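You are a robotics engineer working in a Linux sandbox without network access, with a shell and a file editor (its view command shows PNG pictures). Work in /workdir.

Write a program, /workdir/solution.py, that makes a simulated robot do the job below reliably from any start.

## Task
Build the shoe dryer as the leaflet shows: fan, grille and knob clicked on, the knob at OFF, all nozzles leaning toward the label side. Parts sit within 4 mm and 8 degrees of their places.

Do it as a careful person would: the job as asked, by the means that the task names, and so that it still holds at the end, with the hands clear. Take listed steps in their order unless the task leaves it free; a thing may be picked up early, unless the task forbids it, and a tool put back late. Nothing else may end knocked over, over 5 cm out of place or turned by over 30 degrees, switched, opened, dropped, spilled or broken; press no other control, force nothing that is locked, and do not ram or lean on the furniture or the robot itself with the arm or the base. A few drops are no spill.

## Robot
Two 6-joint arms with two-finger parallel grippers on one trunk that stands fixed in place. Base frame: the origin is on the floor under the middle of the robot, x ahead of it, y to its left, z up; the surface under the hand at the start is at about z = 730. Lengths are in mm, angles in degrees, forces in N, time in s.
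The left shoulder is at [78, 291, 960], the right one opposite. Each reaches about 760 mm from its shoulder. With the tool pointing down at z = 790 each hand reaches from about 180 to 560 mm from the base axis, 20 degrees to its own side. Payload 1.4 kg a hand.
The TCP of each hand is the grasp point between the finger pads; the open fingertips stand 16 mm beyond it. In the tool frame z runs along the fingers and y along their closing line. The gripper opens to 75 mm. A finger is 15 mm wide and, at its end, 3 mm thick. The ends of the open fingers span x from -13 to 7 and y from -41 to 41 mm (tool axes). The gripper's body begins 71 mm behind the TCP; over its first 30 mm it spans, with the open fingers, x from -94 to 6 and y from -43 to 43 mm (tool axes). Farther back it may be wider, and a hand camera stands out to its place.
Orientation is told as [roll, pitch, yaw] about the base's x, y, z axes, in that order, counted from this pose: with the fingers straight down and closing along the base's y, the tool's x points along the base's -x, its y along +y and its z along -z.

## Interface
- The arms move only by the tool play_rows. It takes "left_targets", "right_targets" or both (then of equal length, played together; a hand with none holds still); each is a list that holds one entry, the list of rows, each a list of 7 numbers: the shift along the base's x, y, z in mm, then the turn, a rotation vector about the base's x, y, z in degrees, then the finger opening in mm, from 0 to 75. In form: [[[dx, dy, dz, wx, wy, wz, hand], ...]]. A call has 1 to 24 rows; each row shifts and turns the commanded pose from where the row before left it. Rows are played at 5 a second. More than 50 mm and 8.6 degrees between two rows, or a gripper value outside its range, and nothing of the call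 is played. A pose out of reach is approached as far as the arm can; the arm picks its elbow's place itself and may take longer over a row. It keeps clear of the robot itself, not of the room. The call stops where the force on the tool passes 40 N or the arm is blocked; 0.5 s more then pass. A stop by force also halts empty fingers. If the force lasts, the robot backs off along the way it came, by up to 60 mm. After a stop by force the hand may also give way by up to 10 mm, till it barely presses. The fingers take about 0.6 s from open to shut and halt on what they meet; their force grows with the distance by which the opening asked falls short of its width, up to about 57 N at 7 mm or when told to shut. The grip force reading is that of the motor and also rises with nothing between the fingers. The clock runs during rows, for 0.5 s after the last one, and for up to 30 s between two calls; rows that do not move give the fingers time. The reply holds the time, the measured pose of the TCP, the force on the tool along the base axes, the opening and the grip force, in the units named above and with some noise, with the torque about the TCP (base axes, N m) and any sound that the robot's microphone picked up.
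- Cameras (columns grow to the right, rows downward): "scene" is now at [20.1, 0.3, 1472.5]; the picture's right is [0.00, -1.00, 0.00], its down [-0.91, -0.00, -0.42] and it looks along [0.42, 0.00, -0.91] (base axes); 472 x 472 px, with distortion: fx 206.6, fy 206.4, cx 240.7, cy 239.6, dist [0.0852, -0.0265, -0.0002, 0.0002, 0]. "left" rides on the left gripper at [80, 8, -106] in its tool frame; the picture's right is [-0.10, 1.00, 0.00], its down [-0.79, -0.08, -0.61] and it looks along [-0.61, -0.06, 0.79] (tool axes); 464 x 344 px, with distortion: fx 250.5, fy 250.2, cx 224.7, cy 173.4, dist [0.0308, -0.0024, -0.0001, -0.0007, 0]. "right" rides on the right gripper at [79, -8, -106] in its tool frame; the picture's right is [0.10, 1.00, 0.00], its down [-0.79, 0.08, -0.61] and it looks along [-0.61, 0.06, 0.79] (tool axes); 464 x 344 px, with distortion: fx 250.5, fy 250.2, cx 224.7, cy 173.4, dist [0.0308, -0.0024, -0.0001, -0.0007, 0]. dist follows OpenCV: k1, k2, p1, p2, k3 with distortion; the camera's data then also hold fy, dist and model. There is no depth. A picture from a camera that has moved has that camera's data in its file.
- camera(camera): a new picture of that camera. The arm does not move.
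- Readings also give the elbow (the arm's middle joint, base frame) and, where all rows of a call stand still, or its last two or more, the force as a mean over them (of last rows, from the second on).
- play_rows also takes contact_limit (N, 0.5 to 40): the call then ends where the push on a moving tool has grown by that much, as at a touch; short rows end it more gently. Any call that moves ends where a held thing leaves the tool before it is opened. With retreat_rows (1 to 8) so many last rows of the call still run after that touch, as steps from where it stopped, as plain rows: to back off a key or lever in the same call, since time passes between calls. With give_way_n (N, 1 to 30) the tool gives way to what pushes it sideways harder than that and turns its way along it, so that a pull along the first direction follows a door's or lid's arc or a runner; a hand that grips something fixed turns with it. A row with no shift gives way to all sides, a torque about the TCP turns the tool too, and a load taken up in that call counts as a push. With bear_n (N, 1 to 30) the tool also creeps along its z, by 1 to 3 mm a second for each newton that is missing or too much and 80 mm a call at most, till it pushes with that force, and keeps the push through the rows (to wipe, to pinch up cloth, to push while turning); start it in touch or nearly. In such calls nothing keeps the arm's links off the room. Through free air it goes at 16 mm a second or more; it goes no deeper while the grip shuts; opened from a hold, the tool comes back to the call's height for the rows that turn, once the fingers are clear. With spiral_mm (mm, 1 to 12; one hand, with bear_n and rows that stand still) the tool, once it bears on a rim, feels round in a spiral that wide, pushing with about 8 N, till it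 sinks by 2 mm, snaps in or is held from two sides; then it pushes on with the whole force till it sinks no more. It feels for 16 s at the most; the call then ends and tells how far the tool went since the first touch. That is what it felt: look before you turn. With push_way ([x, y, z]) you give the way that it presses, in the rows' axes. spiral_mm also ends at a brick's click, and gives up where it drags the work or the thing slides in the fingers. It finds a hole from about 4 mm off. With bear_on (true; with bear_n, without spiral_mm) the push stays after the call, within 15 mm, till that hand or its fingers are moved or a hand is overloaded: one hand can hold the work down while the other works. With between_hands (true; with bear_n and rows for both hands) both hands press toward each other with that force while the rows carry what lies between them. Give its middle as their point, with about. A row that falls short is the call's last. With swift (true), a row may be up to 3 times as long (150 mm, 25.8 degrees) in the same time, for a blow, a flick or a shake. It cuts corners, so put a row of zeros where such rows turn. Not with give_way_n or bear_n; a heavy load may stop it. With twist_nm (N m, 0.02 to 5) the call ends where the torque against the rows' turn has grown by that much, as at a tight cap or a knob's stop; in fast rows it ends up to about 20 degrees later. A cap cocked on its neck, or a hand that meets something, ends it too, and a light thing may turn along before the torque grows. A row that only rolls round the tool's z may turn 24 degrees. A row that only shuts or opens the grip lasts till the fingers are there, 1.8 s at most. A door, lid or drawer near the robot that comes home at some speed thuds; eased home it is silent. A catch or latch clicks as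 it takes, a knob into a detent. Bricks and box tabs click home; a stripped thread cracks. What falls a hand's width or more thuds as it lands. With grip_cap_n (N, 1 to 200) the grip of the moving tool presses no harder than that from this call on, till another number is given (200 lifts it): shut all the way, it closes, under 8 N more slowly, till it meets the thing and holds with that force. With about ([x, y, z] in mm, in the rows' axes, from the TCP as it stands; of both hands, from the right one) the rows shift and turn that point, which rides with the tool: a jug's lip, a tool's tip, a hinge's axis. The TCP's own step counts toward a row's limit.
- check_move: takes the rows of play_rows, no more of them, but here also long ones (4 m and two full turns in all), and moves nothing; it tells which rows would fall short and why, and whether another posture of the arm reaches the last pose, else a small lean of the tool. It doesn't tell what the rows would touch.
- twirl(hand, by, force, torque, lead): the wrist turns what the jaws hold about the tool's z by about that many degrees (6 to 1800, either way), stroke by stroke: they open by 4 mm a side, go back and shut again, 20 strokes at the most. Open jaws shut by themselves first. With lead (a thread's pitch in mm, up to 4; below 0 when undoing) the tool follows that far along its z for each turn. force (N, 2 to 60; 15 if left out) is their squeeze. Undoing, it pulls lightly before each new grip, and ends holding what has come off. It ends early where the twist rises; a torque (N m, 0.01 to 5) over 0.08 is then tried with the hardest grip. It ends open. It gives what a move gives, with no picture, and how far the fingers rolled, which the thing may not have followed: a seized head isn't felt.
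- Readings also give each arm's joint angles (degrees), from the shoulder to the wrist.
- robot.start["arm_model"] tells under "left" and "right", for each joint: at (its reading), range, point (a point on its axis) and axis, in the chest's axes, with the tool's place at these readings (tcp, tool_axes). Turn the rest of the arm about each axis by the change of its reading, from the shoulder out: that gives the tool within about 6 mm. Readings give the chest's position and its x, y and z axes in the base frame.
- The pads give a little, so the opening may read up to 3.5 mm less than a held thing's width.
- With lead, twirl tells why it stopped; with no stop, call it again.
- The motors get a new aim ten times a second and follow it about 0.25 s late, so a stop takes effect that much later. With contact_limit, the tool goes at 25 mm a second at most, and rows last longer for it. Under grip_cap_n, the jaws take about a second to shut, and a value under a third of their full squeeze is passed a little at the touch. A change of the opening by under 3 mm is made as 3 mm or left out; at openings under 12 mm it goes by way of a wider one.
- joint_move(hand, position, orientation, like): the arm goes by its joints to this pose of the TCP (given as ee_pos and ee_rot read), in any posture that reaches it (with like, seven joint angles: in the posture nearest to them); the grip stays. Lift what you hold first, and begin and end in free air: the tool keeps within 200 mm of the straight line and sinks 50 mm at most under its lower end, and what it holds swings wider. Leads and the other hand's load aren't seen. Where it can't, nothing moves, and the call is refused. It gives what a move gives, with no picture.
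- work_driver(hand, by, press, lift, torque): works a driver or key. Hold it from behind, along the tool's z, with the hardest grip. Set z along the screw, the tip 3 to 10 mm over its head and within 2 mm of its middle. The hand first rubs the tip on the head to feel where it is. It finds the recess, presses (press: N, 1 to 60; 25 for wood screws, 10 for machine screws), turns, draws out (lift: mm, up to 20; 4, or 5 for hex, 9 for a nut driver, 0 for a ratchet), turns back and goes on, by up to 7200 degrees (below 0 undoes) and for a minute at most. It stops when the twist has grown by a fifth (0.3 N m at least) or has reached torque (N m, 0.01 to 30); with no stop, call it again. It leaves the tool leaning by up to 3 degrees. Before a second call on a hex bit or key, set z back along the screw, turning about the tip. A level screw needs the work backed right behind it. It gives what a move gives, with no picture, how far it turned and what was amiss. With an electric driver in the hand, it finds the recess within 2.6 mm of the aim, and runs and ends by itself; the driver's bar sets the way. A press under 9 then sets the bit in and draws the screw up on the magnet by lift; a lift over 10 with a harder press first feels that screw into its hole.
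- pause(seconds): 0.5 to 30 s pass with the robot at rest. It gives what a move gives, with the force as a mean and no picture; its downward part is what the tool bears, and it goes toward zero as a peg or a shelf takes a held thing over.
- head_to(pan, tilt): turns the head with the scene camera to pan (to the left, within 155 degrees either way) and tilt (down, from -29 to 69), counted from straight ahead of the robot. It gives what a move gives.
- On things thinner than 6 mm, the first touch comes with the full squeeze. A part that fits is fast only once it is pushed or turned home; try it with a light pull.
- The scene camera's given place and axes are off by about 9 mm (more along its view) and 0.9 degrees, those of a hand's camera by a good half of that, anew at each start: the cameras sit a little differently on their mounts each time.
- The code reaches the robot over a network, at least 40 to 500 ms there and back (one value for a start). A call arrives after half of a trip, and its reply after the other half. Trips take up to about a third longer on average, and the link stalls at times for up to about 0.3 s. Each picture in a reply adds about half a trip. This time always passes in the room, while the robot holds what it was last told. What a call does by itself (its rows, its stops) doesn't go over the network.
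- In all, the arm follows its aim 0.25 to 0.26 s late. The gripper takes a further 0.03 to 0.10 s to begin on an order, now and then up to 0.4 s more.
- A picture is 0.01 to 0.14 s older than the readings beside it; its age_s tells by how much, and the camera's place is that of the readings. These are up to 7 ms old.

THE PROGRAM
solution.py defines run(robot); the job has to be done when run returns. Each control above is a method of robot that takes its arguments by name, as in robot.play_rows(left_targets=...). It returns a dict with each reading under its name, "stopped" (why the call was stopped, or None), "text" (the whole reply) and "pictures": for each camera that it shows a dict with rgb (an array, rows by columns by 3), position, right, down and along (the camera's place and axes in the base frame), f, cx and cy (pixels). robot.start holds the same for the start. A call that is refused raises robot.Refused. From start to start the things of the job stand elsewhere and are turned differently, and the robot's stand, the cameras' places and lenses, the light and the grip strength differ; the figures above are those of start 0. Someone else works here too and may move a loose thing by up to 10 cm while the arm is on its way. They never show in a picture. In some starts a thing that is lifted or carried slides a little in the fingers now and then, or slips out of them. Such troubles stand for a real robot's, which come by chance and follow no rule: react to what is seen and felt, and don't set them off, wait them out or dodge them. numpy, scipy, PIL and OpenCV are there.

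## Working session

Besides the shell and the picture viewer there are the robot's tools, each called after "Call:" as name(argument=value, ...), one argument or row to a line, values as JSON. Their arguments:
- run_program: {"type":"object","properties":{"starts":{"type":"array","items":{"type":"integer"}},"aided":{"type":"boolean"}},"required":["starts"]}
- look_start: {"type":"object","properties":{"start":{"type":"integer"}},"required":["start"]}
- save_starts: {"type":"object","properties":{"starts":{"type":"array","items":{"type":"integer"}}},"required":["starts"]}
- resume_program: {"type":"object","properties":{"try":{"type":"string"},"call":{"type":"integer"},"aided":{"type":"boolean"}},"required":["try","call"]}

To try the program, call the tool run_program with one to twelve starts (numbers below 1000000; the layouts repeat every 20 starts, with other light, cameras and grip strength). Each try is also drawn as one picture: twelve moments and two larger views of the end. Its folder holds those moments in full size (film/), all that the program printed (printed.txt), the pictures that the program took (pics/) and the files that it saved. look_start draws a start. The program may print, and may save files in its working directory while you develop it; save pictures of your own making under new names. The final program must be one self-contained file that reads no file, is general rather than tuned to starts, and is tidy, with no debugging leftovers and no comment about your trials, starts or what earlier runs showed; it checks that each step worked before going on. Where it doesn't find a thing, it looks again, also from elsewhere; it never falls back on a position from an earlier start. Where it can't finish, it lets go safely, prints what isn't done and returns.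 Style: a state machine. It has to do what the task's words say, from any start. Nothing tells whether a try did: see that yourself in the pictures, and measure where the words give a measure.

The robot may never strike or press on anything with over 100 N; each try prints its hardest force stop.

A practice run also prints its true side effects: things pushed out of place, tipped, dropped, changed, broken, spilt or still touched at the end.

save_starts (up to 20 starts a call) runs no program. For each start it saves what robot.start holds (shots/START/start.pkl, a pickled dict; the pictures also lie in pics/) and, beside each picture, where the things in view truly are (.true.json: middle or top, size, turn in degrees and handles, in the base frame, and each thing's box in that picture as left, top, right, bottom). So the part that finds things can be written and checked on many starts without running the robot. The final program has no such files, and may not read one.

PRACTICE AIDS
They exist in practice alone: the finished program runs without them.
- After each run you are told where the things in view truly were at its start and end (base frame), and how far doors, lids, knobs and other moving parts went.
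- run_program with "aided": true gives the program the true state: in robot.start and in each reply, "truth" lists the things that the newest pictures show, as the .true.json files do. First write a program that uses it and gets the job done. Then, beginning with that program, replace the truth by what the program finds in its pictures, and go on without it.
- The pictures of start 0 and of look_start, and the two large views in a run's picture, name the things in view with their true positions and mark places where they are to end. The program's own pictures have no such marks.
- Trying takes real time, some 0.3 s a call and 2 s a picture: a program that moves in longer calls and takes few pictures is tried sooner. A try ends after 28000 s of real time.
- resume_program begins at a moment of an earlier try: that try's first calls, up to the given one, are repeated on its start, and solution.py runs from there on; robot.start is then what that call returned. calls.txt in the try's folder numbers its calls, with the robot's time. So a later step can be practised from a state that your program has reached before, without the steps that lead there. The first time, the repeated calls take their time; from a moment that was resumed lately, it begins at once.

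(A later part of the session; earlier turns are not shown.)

View /workdir/v/m0.png

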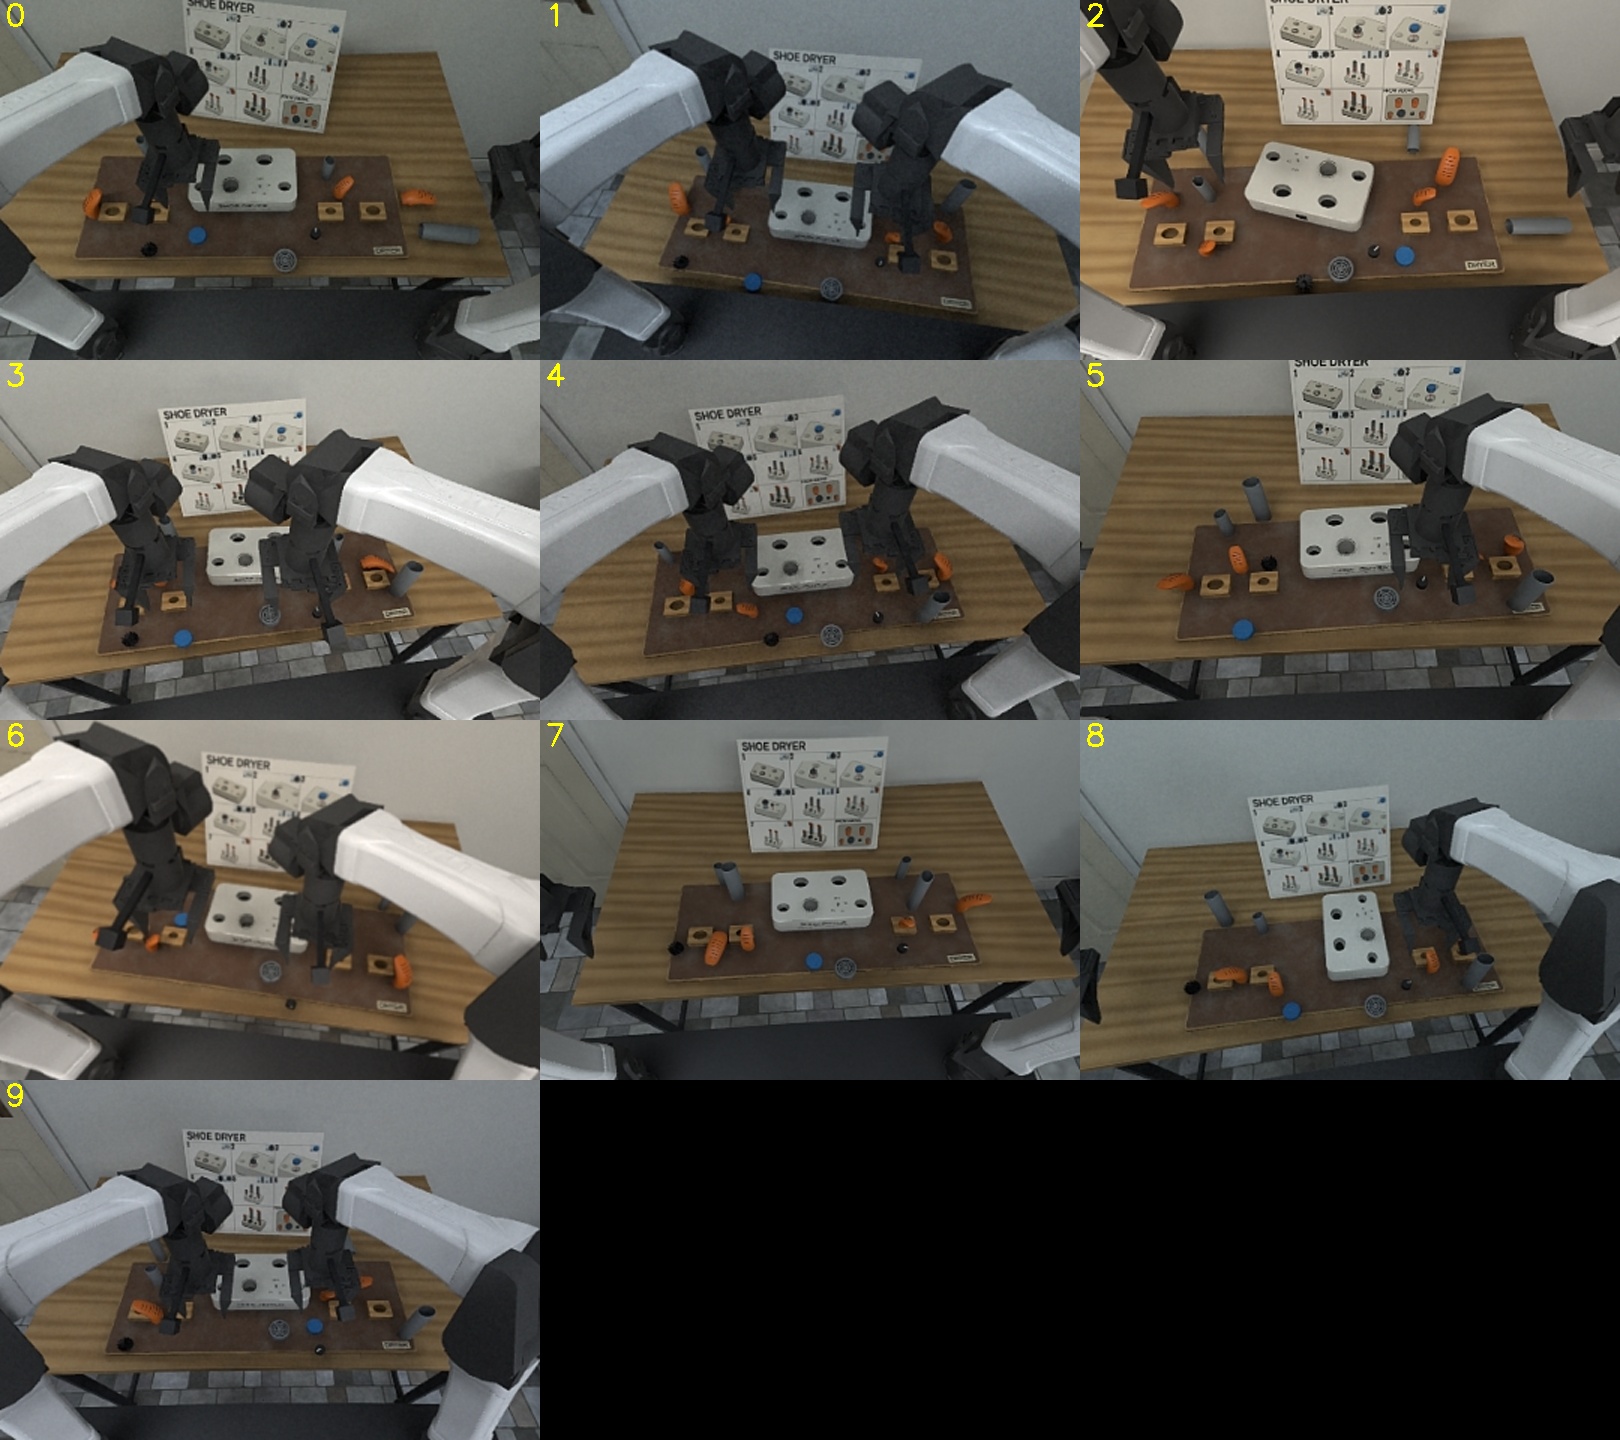

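View /workdir/v/m1.png

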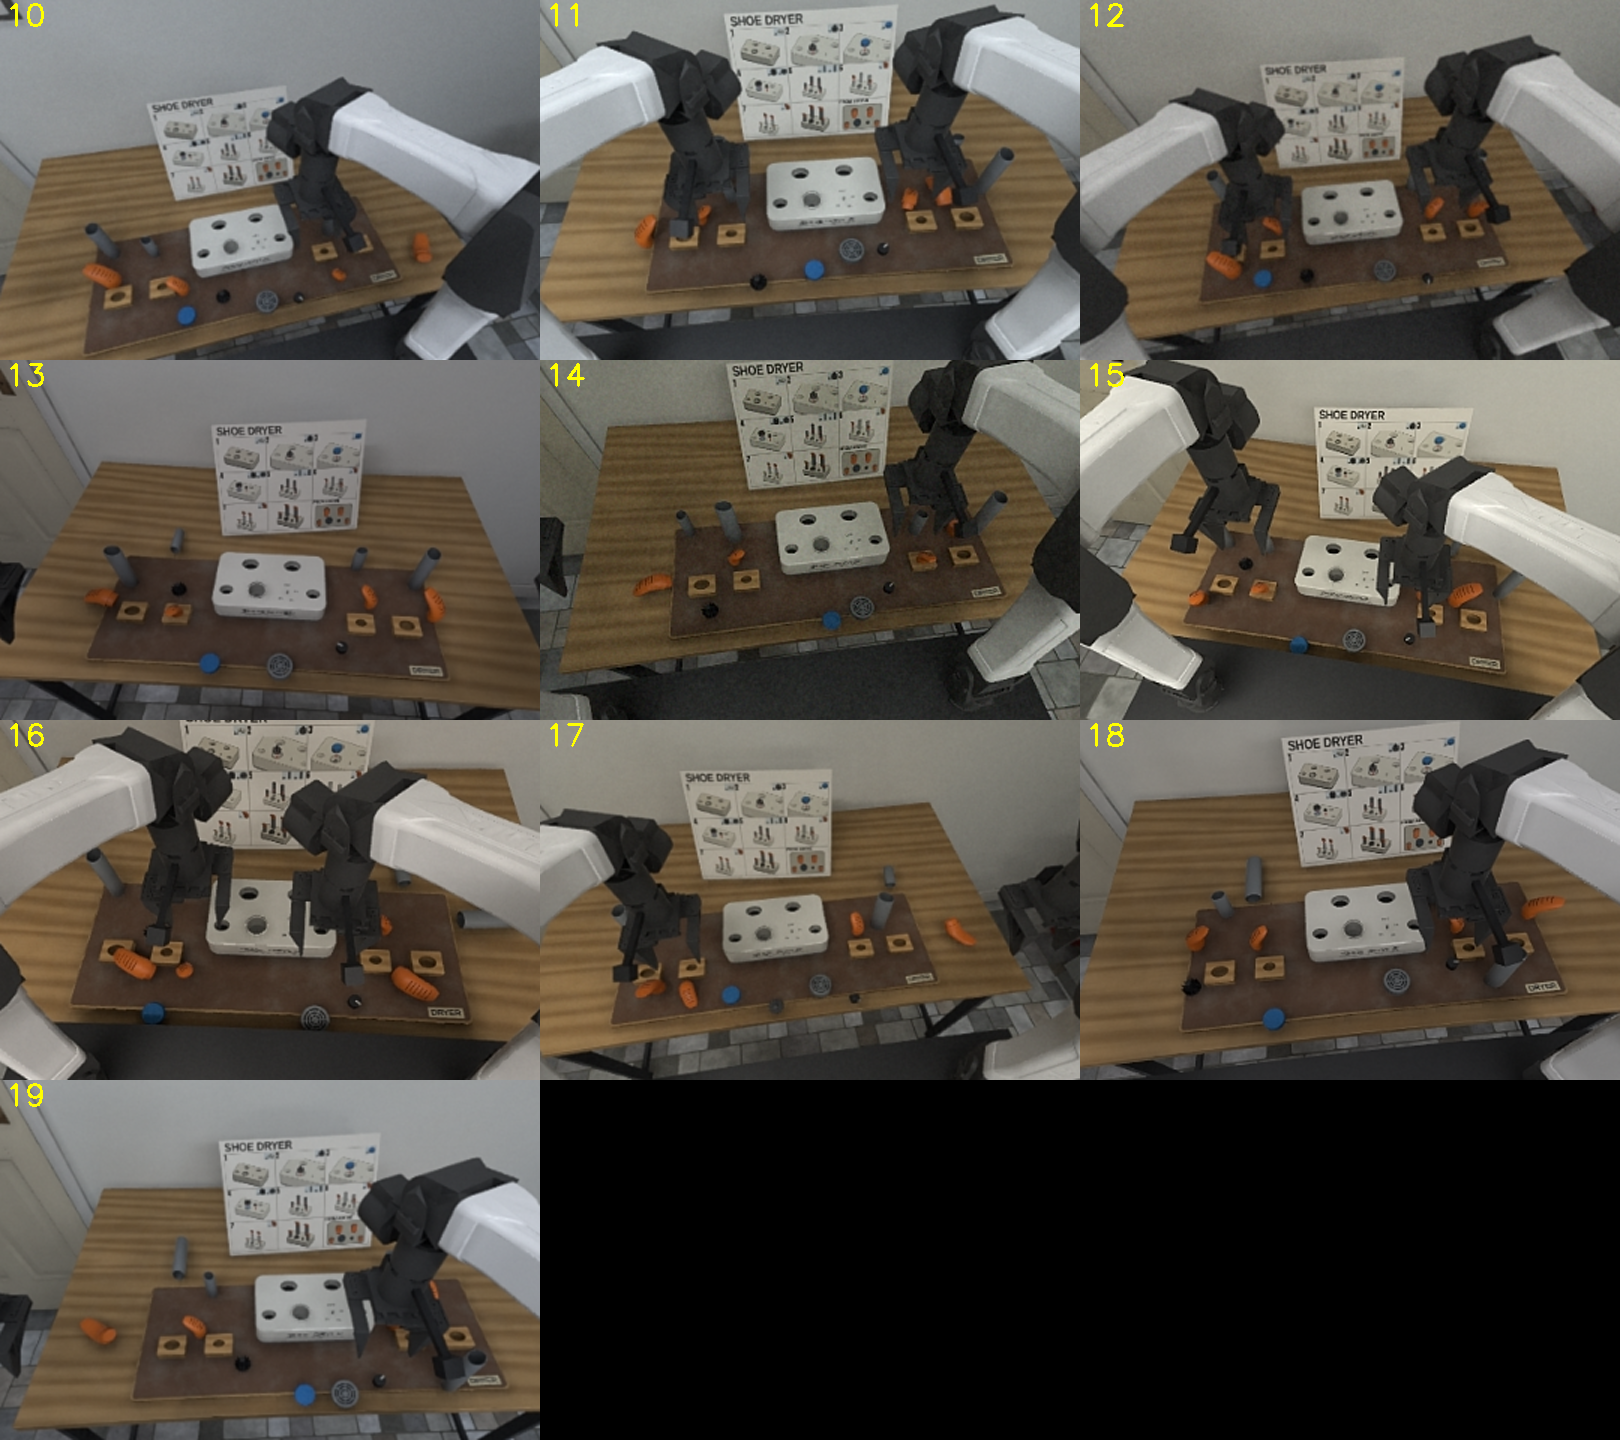

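```bash
cd /workdir; python3 - <<'E'
import pickle, numpy as np
from scipy.spatial.transform import Rotation as R
np.set_printoptions(precision=2,suppress=True,linewidth=200)
def zero(m,q0):
    at=np.array(m['at']);P=np.array(m['point']);A=np.array(m['axis']);tcp=np.array(m['tcp']);ax=np.array(m['tool_axes'])
    Rm=np.eye(3);t=np.zeros(3);out=[]
    for i in range(7):
        out.append((Rm@P[i]+t,Rm@A[i]))
        if i==2: continue
        a=A[i]/np.linalg.norm(A[i])
        r=R.from_rotvec(a*np.radians(q0[i]-at[i])).as_matrix()
        t=Rm@(P[i]-r@P[i])+t; Rm=Rm@r
    return out,Rm@tcp+t,Rm@ax.T
for side in ['left','right']:
    L=[]
    for s in range(20):
        d=pickle.load(open(f'shots/{s}/start.pkl','rb'))
        o,tcp,ax=zero(d['arm_model'][side],[0,0,0,90,90,90,0])
        L.append(np.concatenate([np.ravel(o),tcp,ax.T.ravel()]))
    L=np.array(L); print(side); print(L.mean(0)[:42].reshape(7,6)); print(L.mean(0)[42:], L.std(0).max())
for s in range(20):
    d=pickle.load(open(f'shots/{s}/start.pkl','rb'))
    p=d['pictures']
    print(s,d['chest position'],d['left_ee_pos'],d['right_ee_pos'],d['head pan, tilt'],p['scene']['position'],p['scene']['f'],p['left']['f'],p['right']['f'],p['left']['cx'],p['left']['cy'],p['left']['rgb'].shape)
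E
```

```text
left
[[ 60.   300.   -40.9    0.     0.    -1.  ]
 [ 80.01 299.98  -0.     0.     1.     0.  ]
 [ 80.01 299.98  -0.     0.     0.     0.  ]
 [ 79.99 299.98 264.     0.     1.     0.  ]
 [324.99 299.98 324.01   0.     1.     0.  ]
 [364.49 299.99 250.     1.    -0.     0.  ]
 [324.99 299.99 214.71  -0.     0.     1.  ]]
[281.02 300.    83.71  -1.     0.    -0.     0.     1.    -0.     0.    -0.    -1.  ] 0.0392833496744424
right
[[  60.   -300.    -40.9     0.      0.      1.  ]
 [  79.99 -299.97   -0.      0.      1.      0.  ]
 [  79.99 -299.97   -0.      0.      0.      0.  ]
 [  80.02 -299.97  264.01    0.      1.     -0.  ]
 [ 325.01 -299.98  323.99    0.      1.     -0.  ]
 [ 364.51 -300.    249.99   -1.      0.      0.  ]
 [ 325.   -300.    214.69   -0.     -0.     -1.  ]]
[ 280.99 -300.     83.71   -1.      0.      0.      0.      1.     -0.     -0.     -0.     -1.  ] 0.04120282739311527
0 [0.1, -0.0, 960.1] [296.4, 155.7, 980.1] [276.1, -441.5, 977.2] [0.2, 65.0] [  20.1    0.3 1472.5] 206.6 250.5 250.5 224.7 173.4 (344, 464, 3)
1 [-0.1, -0.1, 960.0] [286.6, 168.5, 1027.5] [257.7, -91.3, 1028.8] [7.5, 62.1] [  23.6    9.2 1475.9] 188.5 250.5 250.5 224.7 173.4 (344, 464, 3)
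2 [0.0, -0.1, 959.9] [315.5, 237.6, 1030.8] [291.4, -418.8, 979.8] [-2.8, 65.3] [  19.6   -3.3 1472. ] 222.8 250.5 250.5 224.7 173.4 (344, 464, 3)
3 [-0.1, -0.0, 960.1] [304.9, 137.6, 981.0] [248.4, -108.0, 1027.5] [-8.9, 59.5] [  26.8  -11.4 1479.1] 192.9 250.5 250.5 224.7 173.4 (344, 464, 3)
4 [-0.0, 0.1, 960.0] [312.8, 117.6, 980.1] [291.9, -163.3, 1013.2] [-6.8, 61.3] [  24.7   -8.5 1476.8] 193.2 250.5 250.5 224.7 173.4 (344, 464, 3)
5 [0.0, -0.0, 960.0] [273.7, 448.8, 979.2] [303.9, -135.3, 980.2] [-2.5, 60.8] [  25.9   -3.1 1477.5] 233.5 250.5 250.5 224.7 173.4 (344, 464, 3)
6 [-0.1, 0.2, 960.1] [271.6, 193.3, 1032.5] [270.4, -32.9, 980.4] [7.5, 61.3] [  24.6    9.3 1476.8] 188.6 250.5 250.5 224.7 173.4 (344, 464, 3)
7 [-0.1, -0.0, 960.1] [290.2, 418.4, 978.6] [225.1, -499.5, 1020.3] [-3.6, 62.7] [  23.9   -4.4 1474. ] 201.5 250.5 250.5 224.7 173.4 (344, 464, 3)
8 [0.0, -0.0, 960.0] [277.9, 440.1, 979.0] [334.6, -208.9, 981.3] [-7.3, 56.1] [  31.4   -9.9 1483.6] 197.5 250.5 250.5 224.7 173.4 (344, 464, 3)
9 [-0.0, 0.1, 959.9] [309.5, 125.8, 980.0] [317.2, -103.2, 979.9] [-0.3, 58.1] [  29.5   -0.3 1481. ] 189.1 250.5 250.5 224.7 173.4 (344, 464, 3)
10 [0.0, -0.1, 959.9] [272.0, 447.9, 1001.7] [289.7, -165.9, 1028.1] [-12.6, 54.9] [  31.7  -17.4 1485.3] 190.0 250.5 250.5 224.7 173.4 (344, 464, 3)
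11 [-0.0, -0.1, 959.9] [310.9, 119.6, 980.3] [328.5, -217.4, 979.9] [-4.9, 61.0] [  25.5   -6.2 1477.2] 218.5 250.5 250.5 224.7 173.4 (344, 464, 3)
12 [0.1, -0.0, 959.8] [318.2, 105.9, 979.9] [309.7, -240.7, 1031.1] [-8.9, 60.4] [  25.7  -11.3 1478.1] 188.0 250.5 250.5 224.7 173.4 (344, 464, 3)
13 [0.1, -0.1, 960.0] [254.8, 473.7, 979.7] [269.7, -452.4, 1010.6] [2.7, 54.7] [  33.8    3.7 1485.6] 215.3 250.5 250.5 224.7 173.4 (344, 464, 3)
14 [-0.0, -0.1, 960.0] [297.0, 405.9, 978.5] [342.9, -258.2, 980.2] [-6.9, 63.4] [  21.8   -8.2 1474.3] 208.0 250.5 250.5 224.7 173.4 (344, 464, 3)
15 [-0.0, -0.1, 960.1] [303.9, 251.2, 1030.9] [263.8, -72.2, 980.1] [8.0, 62.8] [  22.6    9.6 1474.9] 193.4 250.5 250.5 224.7 173.4 (344, 464, 3)
16 [-0.2, -0.1, 960.1] [304.0, 140.3, 980.1] [263.5, -72.8, 979.9] [1.9, 63.9] [  21.6    2.2 1473.7] 237.6 250.5 250.5 224.7 173.4 (344, 464, 3)
17 [-0.1, -0.1, 960.0] [340.3, 199.2, 980.3] [267.8, -453.2, 1002.1] [-7.5, 58.5] [  28.4   -9.8 1480.4] 201.6 250.5 250.5 224.7 173.4 (344, 464, 3)
18 [-0.2, 0.0, 960.0] [290.6, 420.4, 1010.2] [277.6, -185.4, 1007.6] [-6.2, 61.1] [  25.2   -7.7 1477.2] 236.6 250.5 250.5 224.7 173.4 (344, 464, 3)
19 [0.0, -0.1, 960.1] [287.4, 421.5, 978.3] [273.4, -191.2, 1029.6] [-2.3, 54.1] [  34.4   -3.2 1486.4] 235.5 250.5 250.5 224.7 173.4 (344, 464, 3)
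```

```bash
cd /workdir; mkdir -p dev; cat > dev/kin.py <<'E'
import numpy as np
from scipy.spatial.transform import Rotation as Rot
SIDE={'left':1.0,'right':-1.0}
DOWN=np.diag([-1.0,1.0,-1.0])
def rx(a):
    c,s=np.cos(np.radians(a)),np.sin(np.radians(a)); return np.array([[1,0,0],[0,c,-s],[0,s,c]])
def ry(a):
    c,s=np.cos(np.radians(a)),np.sin(np.radians(a)); return np.array([[c,0,s],[0,1,0],[-s,0,c]])
def rz(a):
    c,s=np.cos(np.radians(a)),np.sin(np.radians(a)); return np.array([[c,-s,0],[s,c,0],[0,0,1]])
def pose(R,p):
    T=np.eye(4);T[:3,:3]=R;T[:3,3]=p;return T
def inv(T): return pose(T[:3,:3].T,-T[:3,:3].T@T[:3,3])
def rotvec(R): return np.degrees(Rot.from_matrix(R).as_rotvec())
def rotm(v): return Rot.from_rotvec(np.radians(v)).as_matrix()
def tool_pose(r,h):
    a=r[h+'_ee_rot']; return pose(rz(a[2])@ry(a[1])@rx(a[0])@DOWN,r[h+'_ee_pos'])
def joints(r,h):
    q=r[h+'_joint angles'];s=SIDE[h]; return np.array([-s*q[0],q[1],q[3],q[4],s*(q[5]-90),s*q[6]])
def fk(h,a):
    Z=rz(a[0]);p=np.array([60,300*SIDE[h],960.])+Z@[20,0,0]
    p=p+Z@ry(a[1])@[0,0,264]+Z@ry(a[1]+a[2]-90)@[245,0,60]
    R=Z@ry(a[1]+a[2]+a[3]-180);p=p+R@[0,0,-74]
    R=R@rx(a[4])@rz(a[5])@DOWN
    return pose(R,p+R@[44,0,166.3])
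def ik(h,T):
    R=T[:3,:3];w=T[:3,3]-R@[44,0,166.3]-[60,300*SIDE[h],960.]
    yaw=np.degrees(np.arctan2(w[1],w[0]));Z=rz(yaw);w=Z.T@w;M=Z.T@R@DOWN
    pitch=np.degrees(np.arctan2(M[0,2],M[2,2]));w6=np.degrees(np.arcsin(-M[1,2]));r=np.degrees(np.arctan2(M[1,0],M[1,1]))
    w=w-ry(pitch)@[0,0,-74]-[20,0,0];d=np.hypot(w[0],w[2]);L=np.hypot(245,60)
    c=(d*d-264**2-L*L)/(2*264*L)
    if abs(c)>1: return None
    e=np.arccos(c);q2=np.degrees(np.arctan2(w[0],w[2])-np.arctan2(L*np.sin(e),264+L*np.cos(e)));q4=np.degrees(e)+np.degrees(np.arctan2(60,245))
    return np.array([yaw,q2,q4,pitch+180-q2-q4,w6,r])
CAM={'left':(np.array([80,8,-106.]),np.array([[-.10,1,0],[-.79,-.08,-.61],[-.61,-.06,.79]]).T),'right':(np.array([79,-8,-106.]),np.array([[.10,1,0],[-.79,.08,-.61],[-.61,.06,.79]]).T)}
def look(h,target,dist,heading,dip,roll=0):
    "tool pose whose camera looks at target from dist; dip = degrees below horizontal"
    R=rz(heading)@ry(dip-52.3)@DOWN
    al=R@CAM[h][1][:,2]; R=rotm(al*roll)@R
    return pose(R,np.array(target)-al*dist-R@CAM[h][0])
def rows_to(T0,T1,grip,step=40,astep=8):
    d=T1[:3,3]-T0[:3,3];w=rotvec(T1[:3,:3]@T0[:3,:3].T)
    n=int(max(1,np.ceil(np.linalg.norm(d)/step),np.ceil(np.linalg.norm(w)/astep)))
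    return [[*(d/n),*(w/n),grip] for _ in range(n)]
E
cat > solution.py <<'E'
import sys,os,pickle,time
print(os.getcwd(),sys.version)
sys.path.insert(0,'/workdir/dev')
from kin import *
np.set_printoptions(precision=1,suppress=True,linewidth=200)
def run(robot):
    r=robot.start; log=[]
    print([m for m in dir(robot) if not m.startswith('_')])
    def go(h,T,g=75):
        nonlocal r
        print('ik',ik(h,T))
        rows=rows_to(tool_pose(r,h),T,g)
        for i in range(0,len(rows),24):
            r=robot.play_rows(**{h+'_targets':[[list(map(float,x)) for x in rows[i:i+24]]]})
        M=tool_pose(r,h)
        print(r['time_s'],r['stopped'],list(r.get('pictures',{})),'err',M[:3,3]-T[:3,3],rotvec(M[:3,:3]@T[:3,:3].T),'fk',fk(h,joints(r,h))[:3,3]-M[:3,3])
    def snap(h):
        p=robot.camera(camera=h); log.append(p); return p
    h='left'
    go(h,pose(rz(-20)@ry(-30)@DOWN,[420,250,1030]))
    print(r['text'])
    for tgt,d,hd,dip in [([790,-40,880],330,-25,25),([790,20,920],250,-25,15),([790,-90,920],250,-30,15),([780,20,820],250,-25,25),([780,-90,820],250,-30,25)]:
        go(h,look(h,tgt,d,hd,dip)); p=snap(h)
    print(p['text']); print(p.keys()); print(p.get('truth'))
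    for i in range(3):
        r=robot.play_rows(left_targets=[[[0,0,0,0,0,0,75]]]); print(r['time_s'],r['left_ee_pos'],r['left_ee_rot'])
    pickle.dump(log,open('log.pkl','wb'))
E
```

```text
(no output)
```

Call:
run_program(
  starts=[7],
  aided=true,
)

```text
start 7: the program ran to its end; ended at 11 s after 14 calls; force stops 0; side effects: none; picture: runs/003_start7/film.png
truly, at the start (base frame, mm): white dryer base middle [536.0, -71.0, 775.0], turned -90.0 degrees; blue air filter middle [351.0, -40.0, 747.0], turned 93.0 degrees; short air tube middle [640.0, 218.0, 777.0], turned -103.0 degrees; small orange nozzle middle [416.0, 137.0, 771.0], turned 86.0 degrees; short air tube middle [633.0, -330.0, 777.0], turned 117.0 degrees; small orange nozzle middle [437.0, -302.0, 775.0], turned -90.0 degrees; long air tube middle [585.0, 174.0, 805.0], turned 116.0 degrees; large orange nozzle middle [406.0, 224.0, 755.0], turned -104.0 degrees; long air tube middle [523.0, -345.0, 805.0], turned -23.0 degrees; large orange nozzle middle [494.0, -496.0, 780.0], turned -32.0 degrees; black fan rotor middle [413.0, 332.0, 754.0], turned 136.0 degrees; grey fan grille middle [323.0, -122.0, 749.0], turned 140.0 degrees; black timer knob middle [377.0, -286.0, 748.0], turned 157.0 degrees
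truly, at the end (base frame, mm): white dryer base middle [536.0, -71.0, 775.0], turned -90.0 degrees; blue air filter middle [351.0, -40.0, 747.0], turned 93.0 degrees; short air tube middle [640.0, 218.0, 777.0], turned -103.0 degrees; small orange nozzle middle [416.0, 137.0, 771.0], turned 86.0 degrees; short air tube middle [633.0, -330.0, 777.0], turned 117.0 degrees; small orange nozzle middle [437.0, -302.0, 775.0], turned -90.0 degrees; long air tube middle [585.0, 174.0, 805.0], turned 116.0 degrees; large orange nozzle middle [406.0, 224.0, 755.0], turned -104.0 degrees; long air tube middle [523.0, -345.0, 805.0], turned -23.0 degrees; large orange nozzle middle [494.0, -496.0, 780.0], turned -32.0 degrees; black fan rotor middle [413.0, 332.0, 754.0], turned 136.0 degrees; grey fan grille middle [323.0, -122.0, 749.0], turned 140.0 degrees; black timer knob middle [377.0, -286.0, 748.0], turned 157.0 degrees; brown work board middle [481.0, -71.0, 744.0], turned -90.0 degrees; dryer leaflet middle [863.0, -70.0, 863.0], turned -91.0 degrees
1]
ik None
8.1 None [] err [-114.4  133.4  108.9] [-1.2 -2.   6.2] fk [-0.4 -0.3 -0.3]
taken
dict_keys(['stopped', 'text', 'taken', 'truth', 'pictures'])
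[{'name': 'white dryer base', 'centre': [536.0, -71.0, 775.0], 'size': [280.0, 170.0, 71.0], 'yaw': -90.0, 'tilt': 0, 'foot_top_z': [740.0, 811.0]}, {'name': 'blue air filter', 'centre': [351.0, -40.0, 747.0], 'size': [45.0, 45.0, 15.0], 'yaw': 93.0, 'tilt': 0, 'foot_top_z': [740.0, 755.0]}, {'name': 'short air tube', 'centre': [640.0, 218.0, 777.0], 'size': [33.0, 26.0, 75.0], 'yaw': -103.0, 'tilt': 0, 'foot_top_z': [740.0, 815.0]}, {'name': 'small orange nozzle', 'centre': [416.0, 137.0, 771.0], 'size': [34.0, 47.0, 62.0], 'yaw': 86.0, 'tilt': 0, 'foot_top_z': [740.0, 802.0]}, {'name': 'short air tube', 'centre': [633.0, -330.0, 777.0], 'size': [33.0, 26.0, 75.0], 'yaw': 117.0, 'tilt': 0, 'foot_top_z': [740.0, 815.0]}, {'name': 'small orange nozzle', 'centre': [437.0, -302.0, 775.0], 'size': [34.0, 47.0, 62.0], 'yaw': -90.0, 'tilt': 0, 'foot_top_z': [744.0, 806.0]}, {'name': 'long air tube', 'centre': [585.0, 174.0, 805.0], 'size': [42.0, 33.0, 130.0], 'yaw': 116.0, 'tilt': 0, 'foot_top_z': [740.0, 870.0]}, {'name': 'large orange nozzle', 'centre': [406.0, 224.0, 755.0], 'size': [44.0, 67.0, 80.0], 'yaw': -104.0, 'tilt': 64, 'foot_top_z': [702.0, 807.0]}, {'name': 'long air tube', 'centre': [523.0, -345.0, 805.0], 'size': [42.0, 33.0, 130.0], 'yaw': -23.0, 'tilt': 0, 'foot_top_z': [740.0, 870.0]}, {'name': 'large orange nozzle', 'centre': [494.0, -496.0, 780.0], 'size': [44.0, 67.0, 80.0], 'yaw': -32.0, 'tilt': 0, 'foot_top_z': [740.0, 820.0]}, {'name': 'black fan rotor', 'centre': [413.0, 332.0, 754.0], 'size': [38.0, 38.0, 29.0], 'yaw': 136.0, 'tilt': 0, 'foot_top_z': [740.0, 769.0]}, {'name': 'grey fan grille', 'centre': [323.0, -122.0, 749.0], 'size': [57.0, 57.0, 19.0], 'yaw': 140.0, 'tilt': 0, 'foot_top_z': [740.0, 759.0]}, {'name': 'black timer knob', 'centre':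 [377.0, -286.0, 748.0], 'size': [27.0, 27.0, 17.0], 'yaw': 157.0, 'tilt': 0, 'foot_top_z': [740.0, 757.0]}, {'name': 'brown work board', 'centre': [481.0, -71.0, 744.0], 'size': [840.0, 320.0, 28.0], 'yaw': -90.0, 'tilt': 0, 'foot_top_z': [730.0, 758.0]}, {'name': 'dryer leaflet', 'centre': [863.0, -70.0, 863.0], 'size': [420.0, 193.0, 265.0], 'yaw': -91.0, 'tilt': 0, 'foot_top_z': [730.0, 995.0]}]
9.3 [577.0, 102.6, 977.2] [-0.2, -29.6, -23.7]
10.1 [577.0, 102.6, 977.2] [-0.2, -29.6, -23.7]
11.0 [577.0, 102.6, 977.2] [-0.2, -29.7, -23.7]
```

```bash
cd /workdir; ls runs/003_start7 runs/003_start7/pics; cut -c1-250 runs/003_start7/printed.txt | head -40; cat runs/003_start7/calls.txt | cut -c1-150; python3 -c "
import cv2,glob,numpy as np
f=sorted(glob.glob('runs/003_start7/pics/*left.png'))[-5:]
ims=[cv2.rotate(cv2.imread(x),cv2.ROTATE_180) for x in f]; ims.append(ims[0]*0)
cv2.imwrite('v/a.png',np.vstack([np.hstack(ims[:3]),np.hstack(ims[3:])]))"
```

```text
runs/003_start7:
calls.txt
film
film.png
log.pkl
pics
printed.txt
solution.py

runs/003_start7/pics:
000_left.json
000_left.png
000_right.json
000_right.png
000_scene.json
000_scene.png
003_left.json
003_left.png
005_left.json
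005_left.png
008_left.json
008_left.png
010_left.json
010_left.png
012_left.json
012_left.png
/workdir/runs/003_start7 3.13.15 (main, Aug  5 2026, 12:25:43) [GCC 15.3.0]
['Refused', 'start']
ik [ -6.2   3.   92.3  55.4  -6.8 -12. ]
1.8 None [] err [-1.2  1.7 -0.1] [0.3 0.3 0.2] fk [-0.1  0.6 -0.3]
time_s: 1.8
left_ee_pos: [418.8, 251.7, 1029.9]
left_ee_rot: [0.2, -29.6, -19.9]
left_ft_force: [3.0, 0.1, 1.2]
left_moment: [0.0, 0.09, -0.07]
left_grip_width: 75.0
left_finger_force: 0.1
left_joint angles: [6.0, 3.0, 0.0, 92.3, 55.8, 83.4, -12.1]
left_elbow: [93.9, 296.1, 1224.0]
right_ee_pos: [225.0, -499.7, 1020.3]
right_ee_rot: [-0.8, -0.1, -0.2]
right_ft_force: [-0.1, -0.1, 0.4]
right_moment: [0.04, -0.03, 0.0]
right_grip_width: 75.0
right_finger_force: 0.1
right_joint angles: [-43.4, 3.7, 0.0, 91.5, 84.1, 90.5, -43.2]
right_elbow: [87.0, -326.2, 1223.0]
left joints allow a turn about the tool's z of: [110.0, -130.0]
chest position: [-0.1, -0.0, 960.1]
chest axes: [[1.0, 0.0, 0.0], [0.0, 1.0, 0.0], [0.0, 0.0, 1.0]]
head pan, tilt: [-3.6, 62.7]
ik None
3.7 None [] err [-65.2  63.5  15.9] [-0.4 -0.1  1.4] fk [0.2 0.1 0.5]
ik None
4.8 None [] err [-118.6   32.8   30.6] [3.3 7.9 1.2] fk [ 0.2  0.1 -0.4]
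ik None
6.0 None [] err [-120.7  132.    31.3] [3.4 7.  6.2] fk [-0.1 -0.3 -0. ]
ik None
7.0 None [] err [-110.9   33.   108. ] [-0.9 -1.7  1.2] fk [-0.2 -0.3  0.1]
ik None
8.1 None [] err [-114.4  133.4  108.9] [-1.2 -2.   6.2] fk [-0.4 -0.3 -0.3]
taken
dict_keys(['stopped', 'text', 'taken', 'truth', 'pictures'])
[{'name': 'white dryer base', 'centre': [536.0, -71.0, 775.0], 'size': [280.0, 170.0, 71.0], 'yaw': -90.0, 'tilt': 0, 'foot_top_z': [740.0, 811.0]}, {'name': 'blue air filter', 'centre': [351.0, -40.0, 747.0], 'size': [45.0, 45.0, 15.0], 'yaw': 93.0,
9.3 [577.0, 102.6, 977.2] [-0.2, -29.6, -23.7]
10.1 [577.0, 102.6, 977.2] [-0.2, -29.6, -23.7]
1 1.8 s play_rows
2 3.7 s play_rows
3 3.8 s camera
4 4.8 s play_rows
5 4.9 s camera
6 6.0 s play_rows
7 6.1 s camera
8 7.0 s play_rows
9 7.2 s camera
10 8.1 s play_rows
11 8.4 s camera
12 9.3 s play_rows
13 10.1 s play_rows
14 11.0 s play_rows
```

View /workdir/v/a.png

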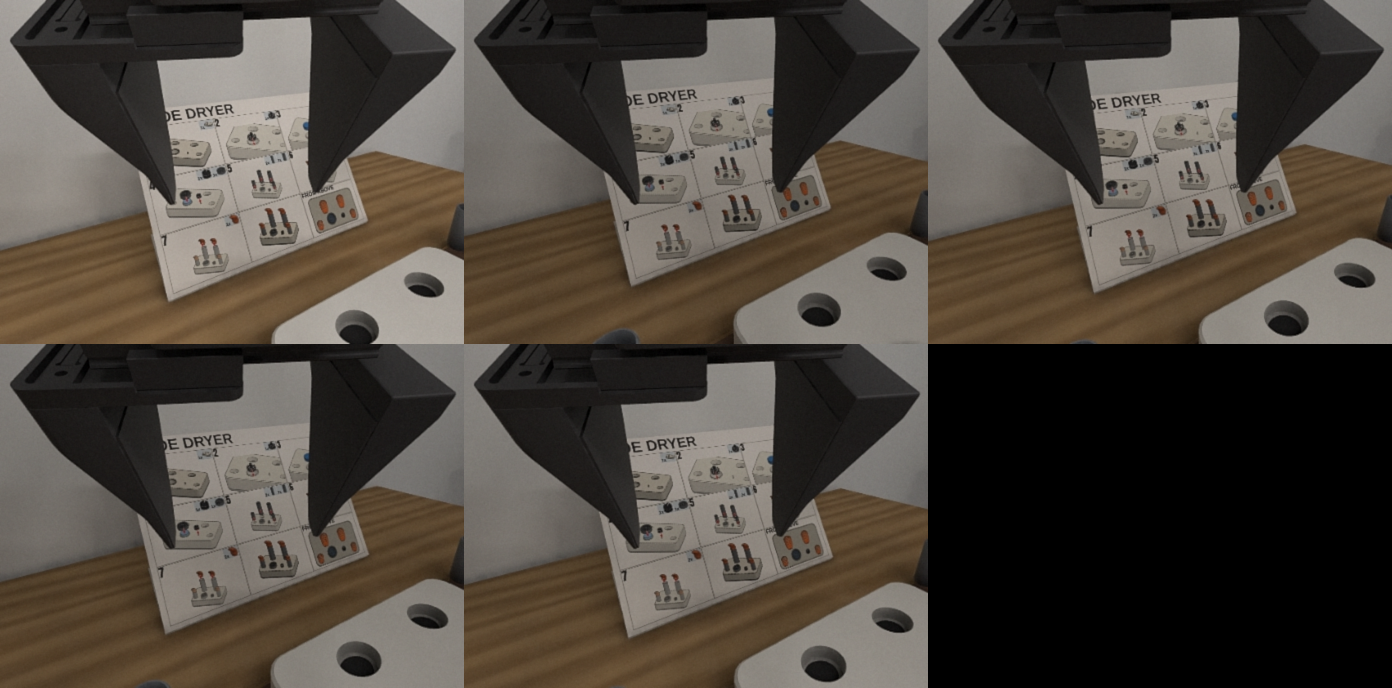

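```bash
cd /workdir; cat > dev/ex.py <<'E'
import pickle
from kin import *
np.set_printoptions(precision=1,suppress=True,linewidth=200)
LIM=np.array([[-170,145],[-86,116],[4,173],[-86,86],[-86,86],[-116,116]])
def ok(h,T):
    a=ik(h,T); return a is not None and a[2]>25 and np.all(a[1:]>LIM[1:,0]) and np.all(a[1:]<LIM[1:,1])
class Ex:
    def __init__(s,robot): s.robot=robot; s.r=robot.start; s.log=[]; s.g={'left':75,'right':75}
    def go(s,h,T,g=None,**kw):
        if not ok(h,T): print('not reachable',T[:3,3],ik(h,T)); return False
        if g is not None: s.g[h]=g
        rows=rows_to(tool_pose(s.r,h),T,s.g[h])
        for i in range(0,len(rows),24):
            s.r=s.robot.play_rows(**{h+'_targets':[[list(map(float,x)) for x in rows[i:i+24]]]},**kw)
        M=tool_pose(s.r,h)
        print(s.r['time_s'],s.r['stopped'],'q',joints(s.r,h),'err',M[:3,3]-T[:3,3],rotvec(M[:3,:3]@T[:3,:3].T),'dq',joints(s.r,h)-ik(h,T))
        return True
    def snap(s,h):
        p=s.robot.camera(camera=h); s.log.append(dict(cam=h,pic=p['pictures'][h],r={k:v for k,v in s.r.items() if k!='pictures'},truth=p.get('truth'))); return p
    def save(s): pickle.dump(s.log,open('log.pkl','wb'))
E
cat > solution.py <<'E'
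import sys
sys.path.insert(0,'/workdir/dev')
from ex import *
def run(robot):
    e=Ex(robot); h='left'
    e.go('right',pose(rz(0)@ry(-20)@DOWN,[300,-400,1050]))
    e.go(h,pose(rz(-20)@ry(-30)@DOWN,[450,200,1030]))
    for p,hd,pt in [([670,190,990],-10,-45),([660,90,990],-20,-45),([640,-10,990],-30,-45),([630,-10,900],-30,-35),([650,80,900],-20,-35),([660,170,900],-10,-35),([610,170,880],-10,-15),([600,70,880],-20,-15),([580,-10,880],-30,-15)]:
        if e.go(h,pose(rz(hd)@ry(pt)@DOWN,p)): e.snap(h)
    for t,d,hd,dip,ro in [([435,70,800],300,-20,55,0),([435,70,800],230,-40,70,0),([420,110,800],170,-20,52,0),([420,20,800],170,-30,52,0),([420,20,800],170,-30,30,0),([420,110,800],170,-20,80,0),([420,20,800],170,-20,80,0)]:
        if e.go(h,look(h,t,d,hd,dip,ro)): e.snap(h)
    e.save()
E
cat > dev/mont.py <<'E'
import sys,cv2,glob,numpy as np
def mont(ims,cols,out='/workdir/v/a.png'):
    H=max(i.shape[0] for i in ims);W=max(i.shape[1] for i in ims)
    ims=[cv2.copyMakeBorder(i,0,H-i.shape[0],0,W-i.shape[1],cv2.BORDER_CONSTANT) for i in ims]
    while len(ims)%cols: ims.append(ims[0]*0)
    cv2.imwrite(out,np.vstack([np.hstack(ims[i:i+cols]) for i in range(0,len(ims),cols)]))
if __name__=='__main__':
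    d,sel,cols,sc=sys.argv[1],sys.argv[2],int(sys.argv[3]),float(sys.argv[4])
    f=sorted(x for x in glob.glob(d+'/pics/*.png') if '/000_' not in x)
    f=eval('f['+sel+']') if ':' in sel else [f[int(i)] for i in sel.split(',')]
    ims=[]
    for x in f:
        im=cv2.imread(x)
        if 'scene' not in x: im=cv2.rotate(im,cv2.ROTATE_180)
        im=cv2.resize(im,None,fx=sc,fy=sc,interpolation=cv2.INTER_CUBIC); cv2.putText(im,x.split('/')[-1][:-4],(3,im.shape[0]-5),0,.5,(0,255,255),1); ims.append(im)
    mont(ims,cols)
E
```

```text
(no output)
```

Call:
run_program(
  starts=[15],
  aided=true,
)

```text
start 15: the program ran to its end; ended at 11 s after 10 calls; force stops 0; side effects: dryer case is still touched; picture: runs/004_start15/film.png
truly, at the start (base frame, mm): white dryer base middle [435.0, 70.0, 775.0], turned -90.0 degrees; blue air filter middle [209.0, 167.0, 744.0], turned 47.0 degrees; short air tube middle [489.0, 327.0, 777.0], turned 25.0 degrees; small orange nozzle middle [335.0, 300.0, 775.0], turned -90.0 degrees; short air tube middle [570.0, -225.0, 767.0], turned 166.0 degrees; small orange nozzle middle [399.0, -145.0, 771.0], turned 22.0 degrees; long air tube middle [488.0, 455.0, 805.0], turned 77.0 degrees; large orange nozzle middle [281.0, 444.0, 780.0], turned -38.0 degrees; long air tube middle [442.0, -349.0, 805.0], turned 141.0 degrees; large orange nozzle middle [401.0, -240.0, 780.0], turned 17.0 degrees; black fan rotor middle [423.0, 378.0, 754.0], turned -38.0 degrees; grey fan grille middle [240.0, 29.0, 749.0], turned 169.0 degrees; black timer knob middle [269.0, -111.0, 748.0], turned 36.0 degrees; brown work board middle [380.0, 70.0, 744.0], turned -90.0 degrees
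truly, at the end (base frame, mm): white dryer base middle [435.0, 70.0, 775.0], turned -90.0 degrees; blue air filter middle [209.0, 167.0, 744.0], turned 47.0 degrees; short air tube middle [489.0, 327.0, 777.0], turned 25.0 degrees; small orange nozzle middle [335.0, 300.0, 775.0], turned -90.0 degrees; short air tube middle [570.0, -225.0, 767.0], turned 166.0 degrees; small orange nozzle middle [399.0, -145.0, 771.0], turned 22.0 degrees; long air tube middle [442.0, -349.0, 805.0], turned 141.0 degrees; large orange nozzle middle [401.0, -240.0, 780.0], turned 17.0 degrees; grey fan grille middle [240.0, 29.0, 749.0], turned 169.0 degrees; black timer knob middle [269.0, -111.0, 748.0], turned 36.0 degrees; brown work board middle [380.0, 70.0, 744.0], turned -90.0 degrees; dryer leaflet middle [760.0, 6.0, 863.0], turned -82.0 degrees
2.4 None q [-23.6  -8.7  96.4  73.9   7.4  22.1] err [ 0.1  0.6 -0.9] [-0.3  0.3 -0.3] dq [ 0.4 -0.   0.2 -0.2 -0.6 -0.6]
4.1 None q [-13.7  11.1  82.9  56.2  -2.8  -4.9] err [-1.7  1.   2. ] [ 0.1 -0.   0.6] dq [-0.  -0.3 -0.   0.4  0.4  0.6]
not reachable [670. 190. 990.] [-10.3  60.8  19.1  55.1   0.2   0.2]
not reachable [660.  90. 990.] None
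not reachable [640. -10. 990.] None
not reachable [630. -10. 900.] None
not reachable [650.  80. 900.] None
not reachable [660. 170. 900.] None
not reachable [610. 170. 880.] None
not reachable [600.  70. 880.] None
not reachable [580. -10. 880.] None
5.9 None q [-31.1  28.4  79.5  74.2  -0.8  10.5] err [ 3.1  0.5 -0.4] [-0.6 -0.3 -0.6] dq [ 0.3 -0.  -0.  -0.5 -0.3 -0.9]
not reachable [412.4  96.6 890.4] None
7.4 None q [-27.4  40.4  84.5  54.6  -0.2   7.5] err [ 0.4 -2.8  0.9] [-0.3 -0.1  0.1] dq [-0.2  0.1 -0.5  0.2 -0.2  0.3]
9.2 None q [-37.2  52.   64.1  63.7   0.1   7.5] err [-0.   0.7 -0.1] [0.  0.1 0.3] dq [ 0.1 -0.   0.   0.1  0.1  0.2]
10.7 None q [-38.7  31.2 102.6  24.5   3.4   8. ] err [ 0.1 -0.   3.1] [ 0.3  0.2 -0. ] dq [-0.1 -0.  -0.8  1.2  0.1 -0. ]
not reachable [413.4 114.7 836.1] None
not reachable [413.4  24.7 836.1] None
```

```bash
cd /workdir; python3 dev/mont.py runs/004_start15 : 2 1.7; python3 -c "
import cv2,glob
for f in sorted(glob.glob('runs/004_start15/film/*')): print(f,cv2.imread(f).shape)"
```

```text
runs/004_start15/film/00_0s.png (400, 640, 3)
runs/004_start15/film/01_0s.png (400, 640, 3)
runs/004_start15/film/02_0s.png (400, 640, 3)
runs/004_start15/film/03_6s.png (400, 640, 3)
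runs/004_start15/film/04_6s.png (400, 640, 3)
runs/004_start15/film/05_6s.png (400, 640, 3)
runs/004_start15/film/06_6s.png (400, 640, 3)
runs/004_start15/film/07_6s.png (400, 640, 3)
runs/004_start15/film/08_6s.png (400, 640, 3)
runs/004_start15/film/09_11s.png (400, 640, 3)
runs/004_start15/film/10_11s.png (400, 640, 3)
runs/004_start15/film/11_11s.png (400, 640, 3)
```

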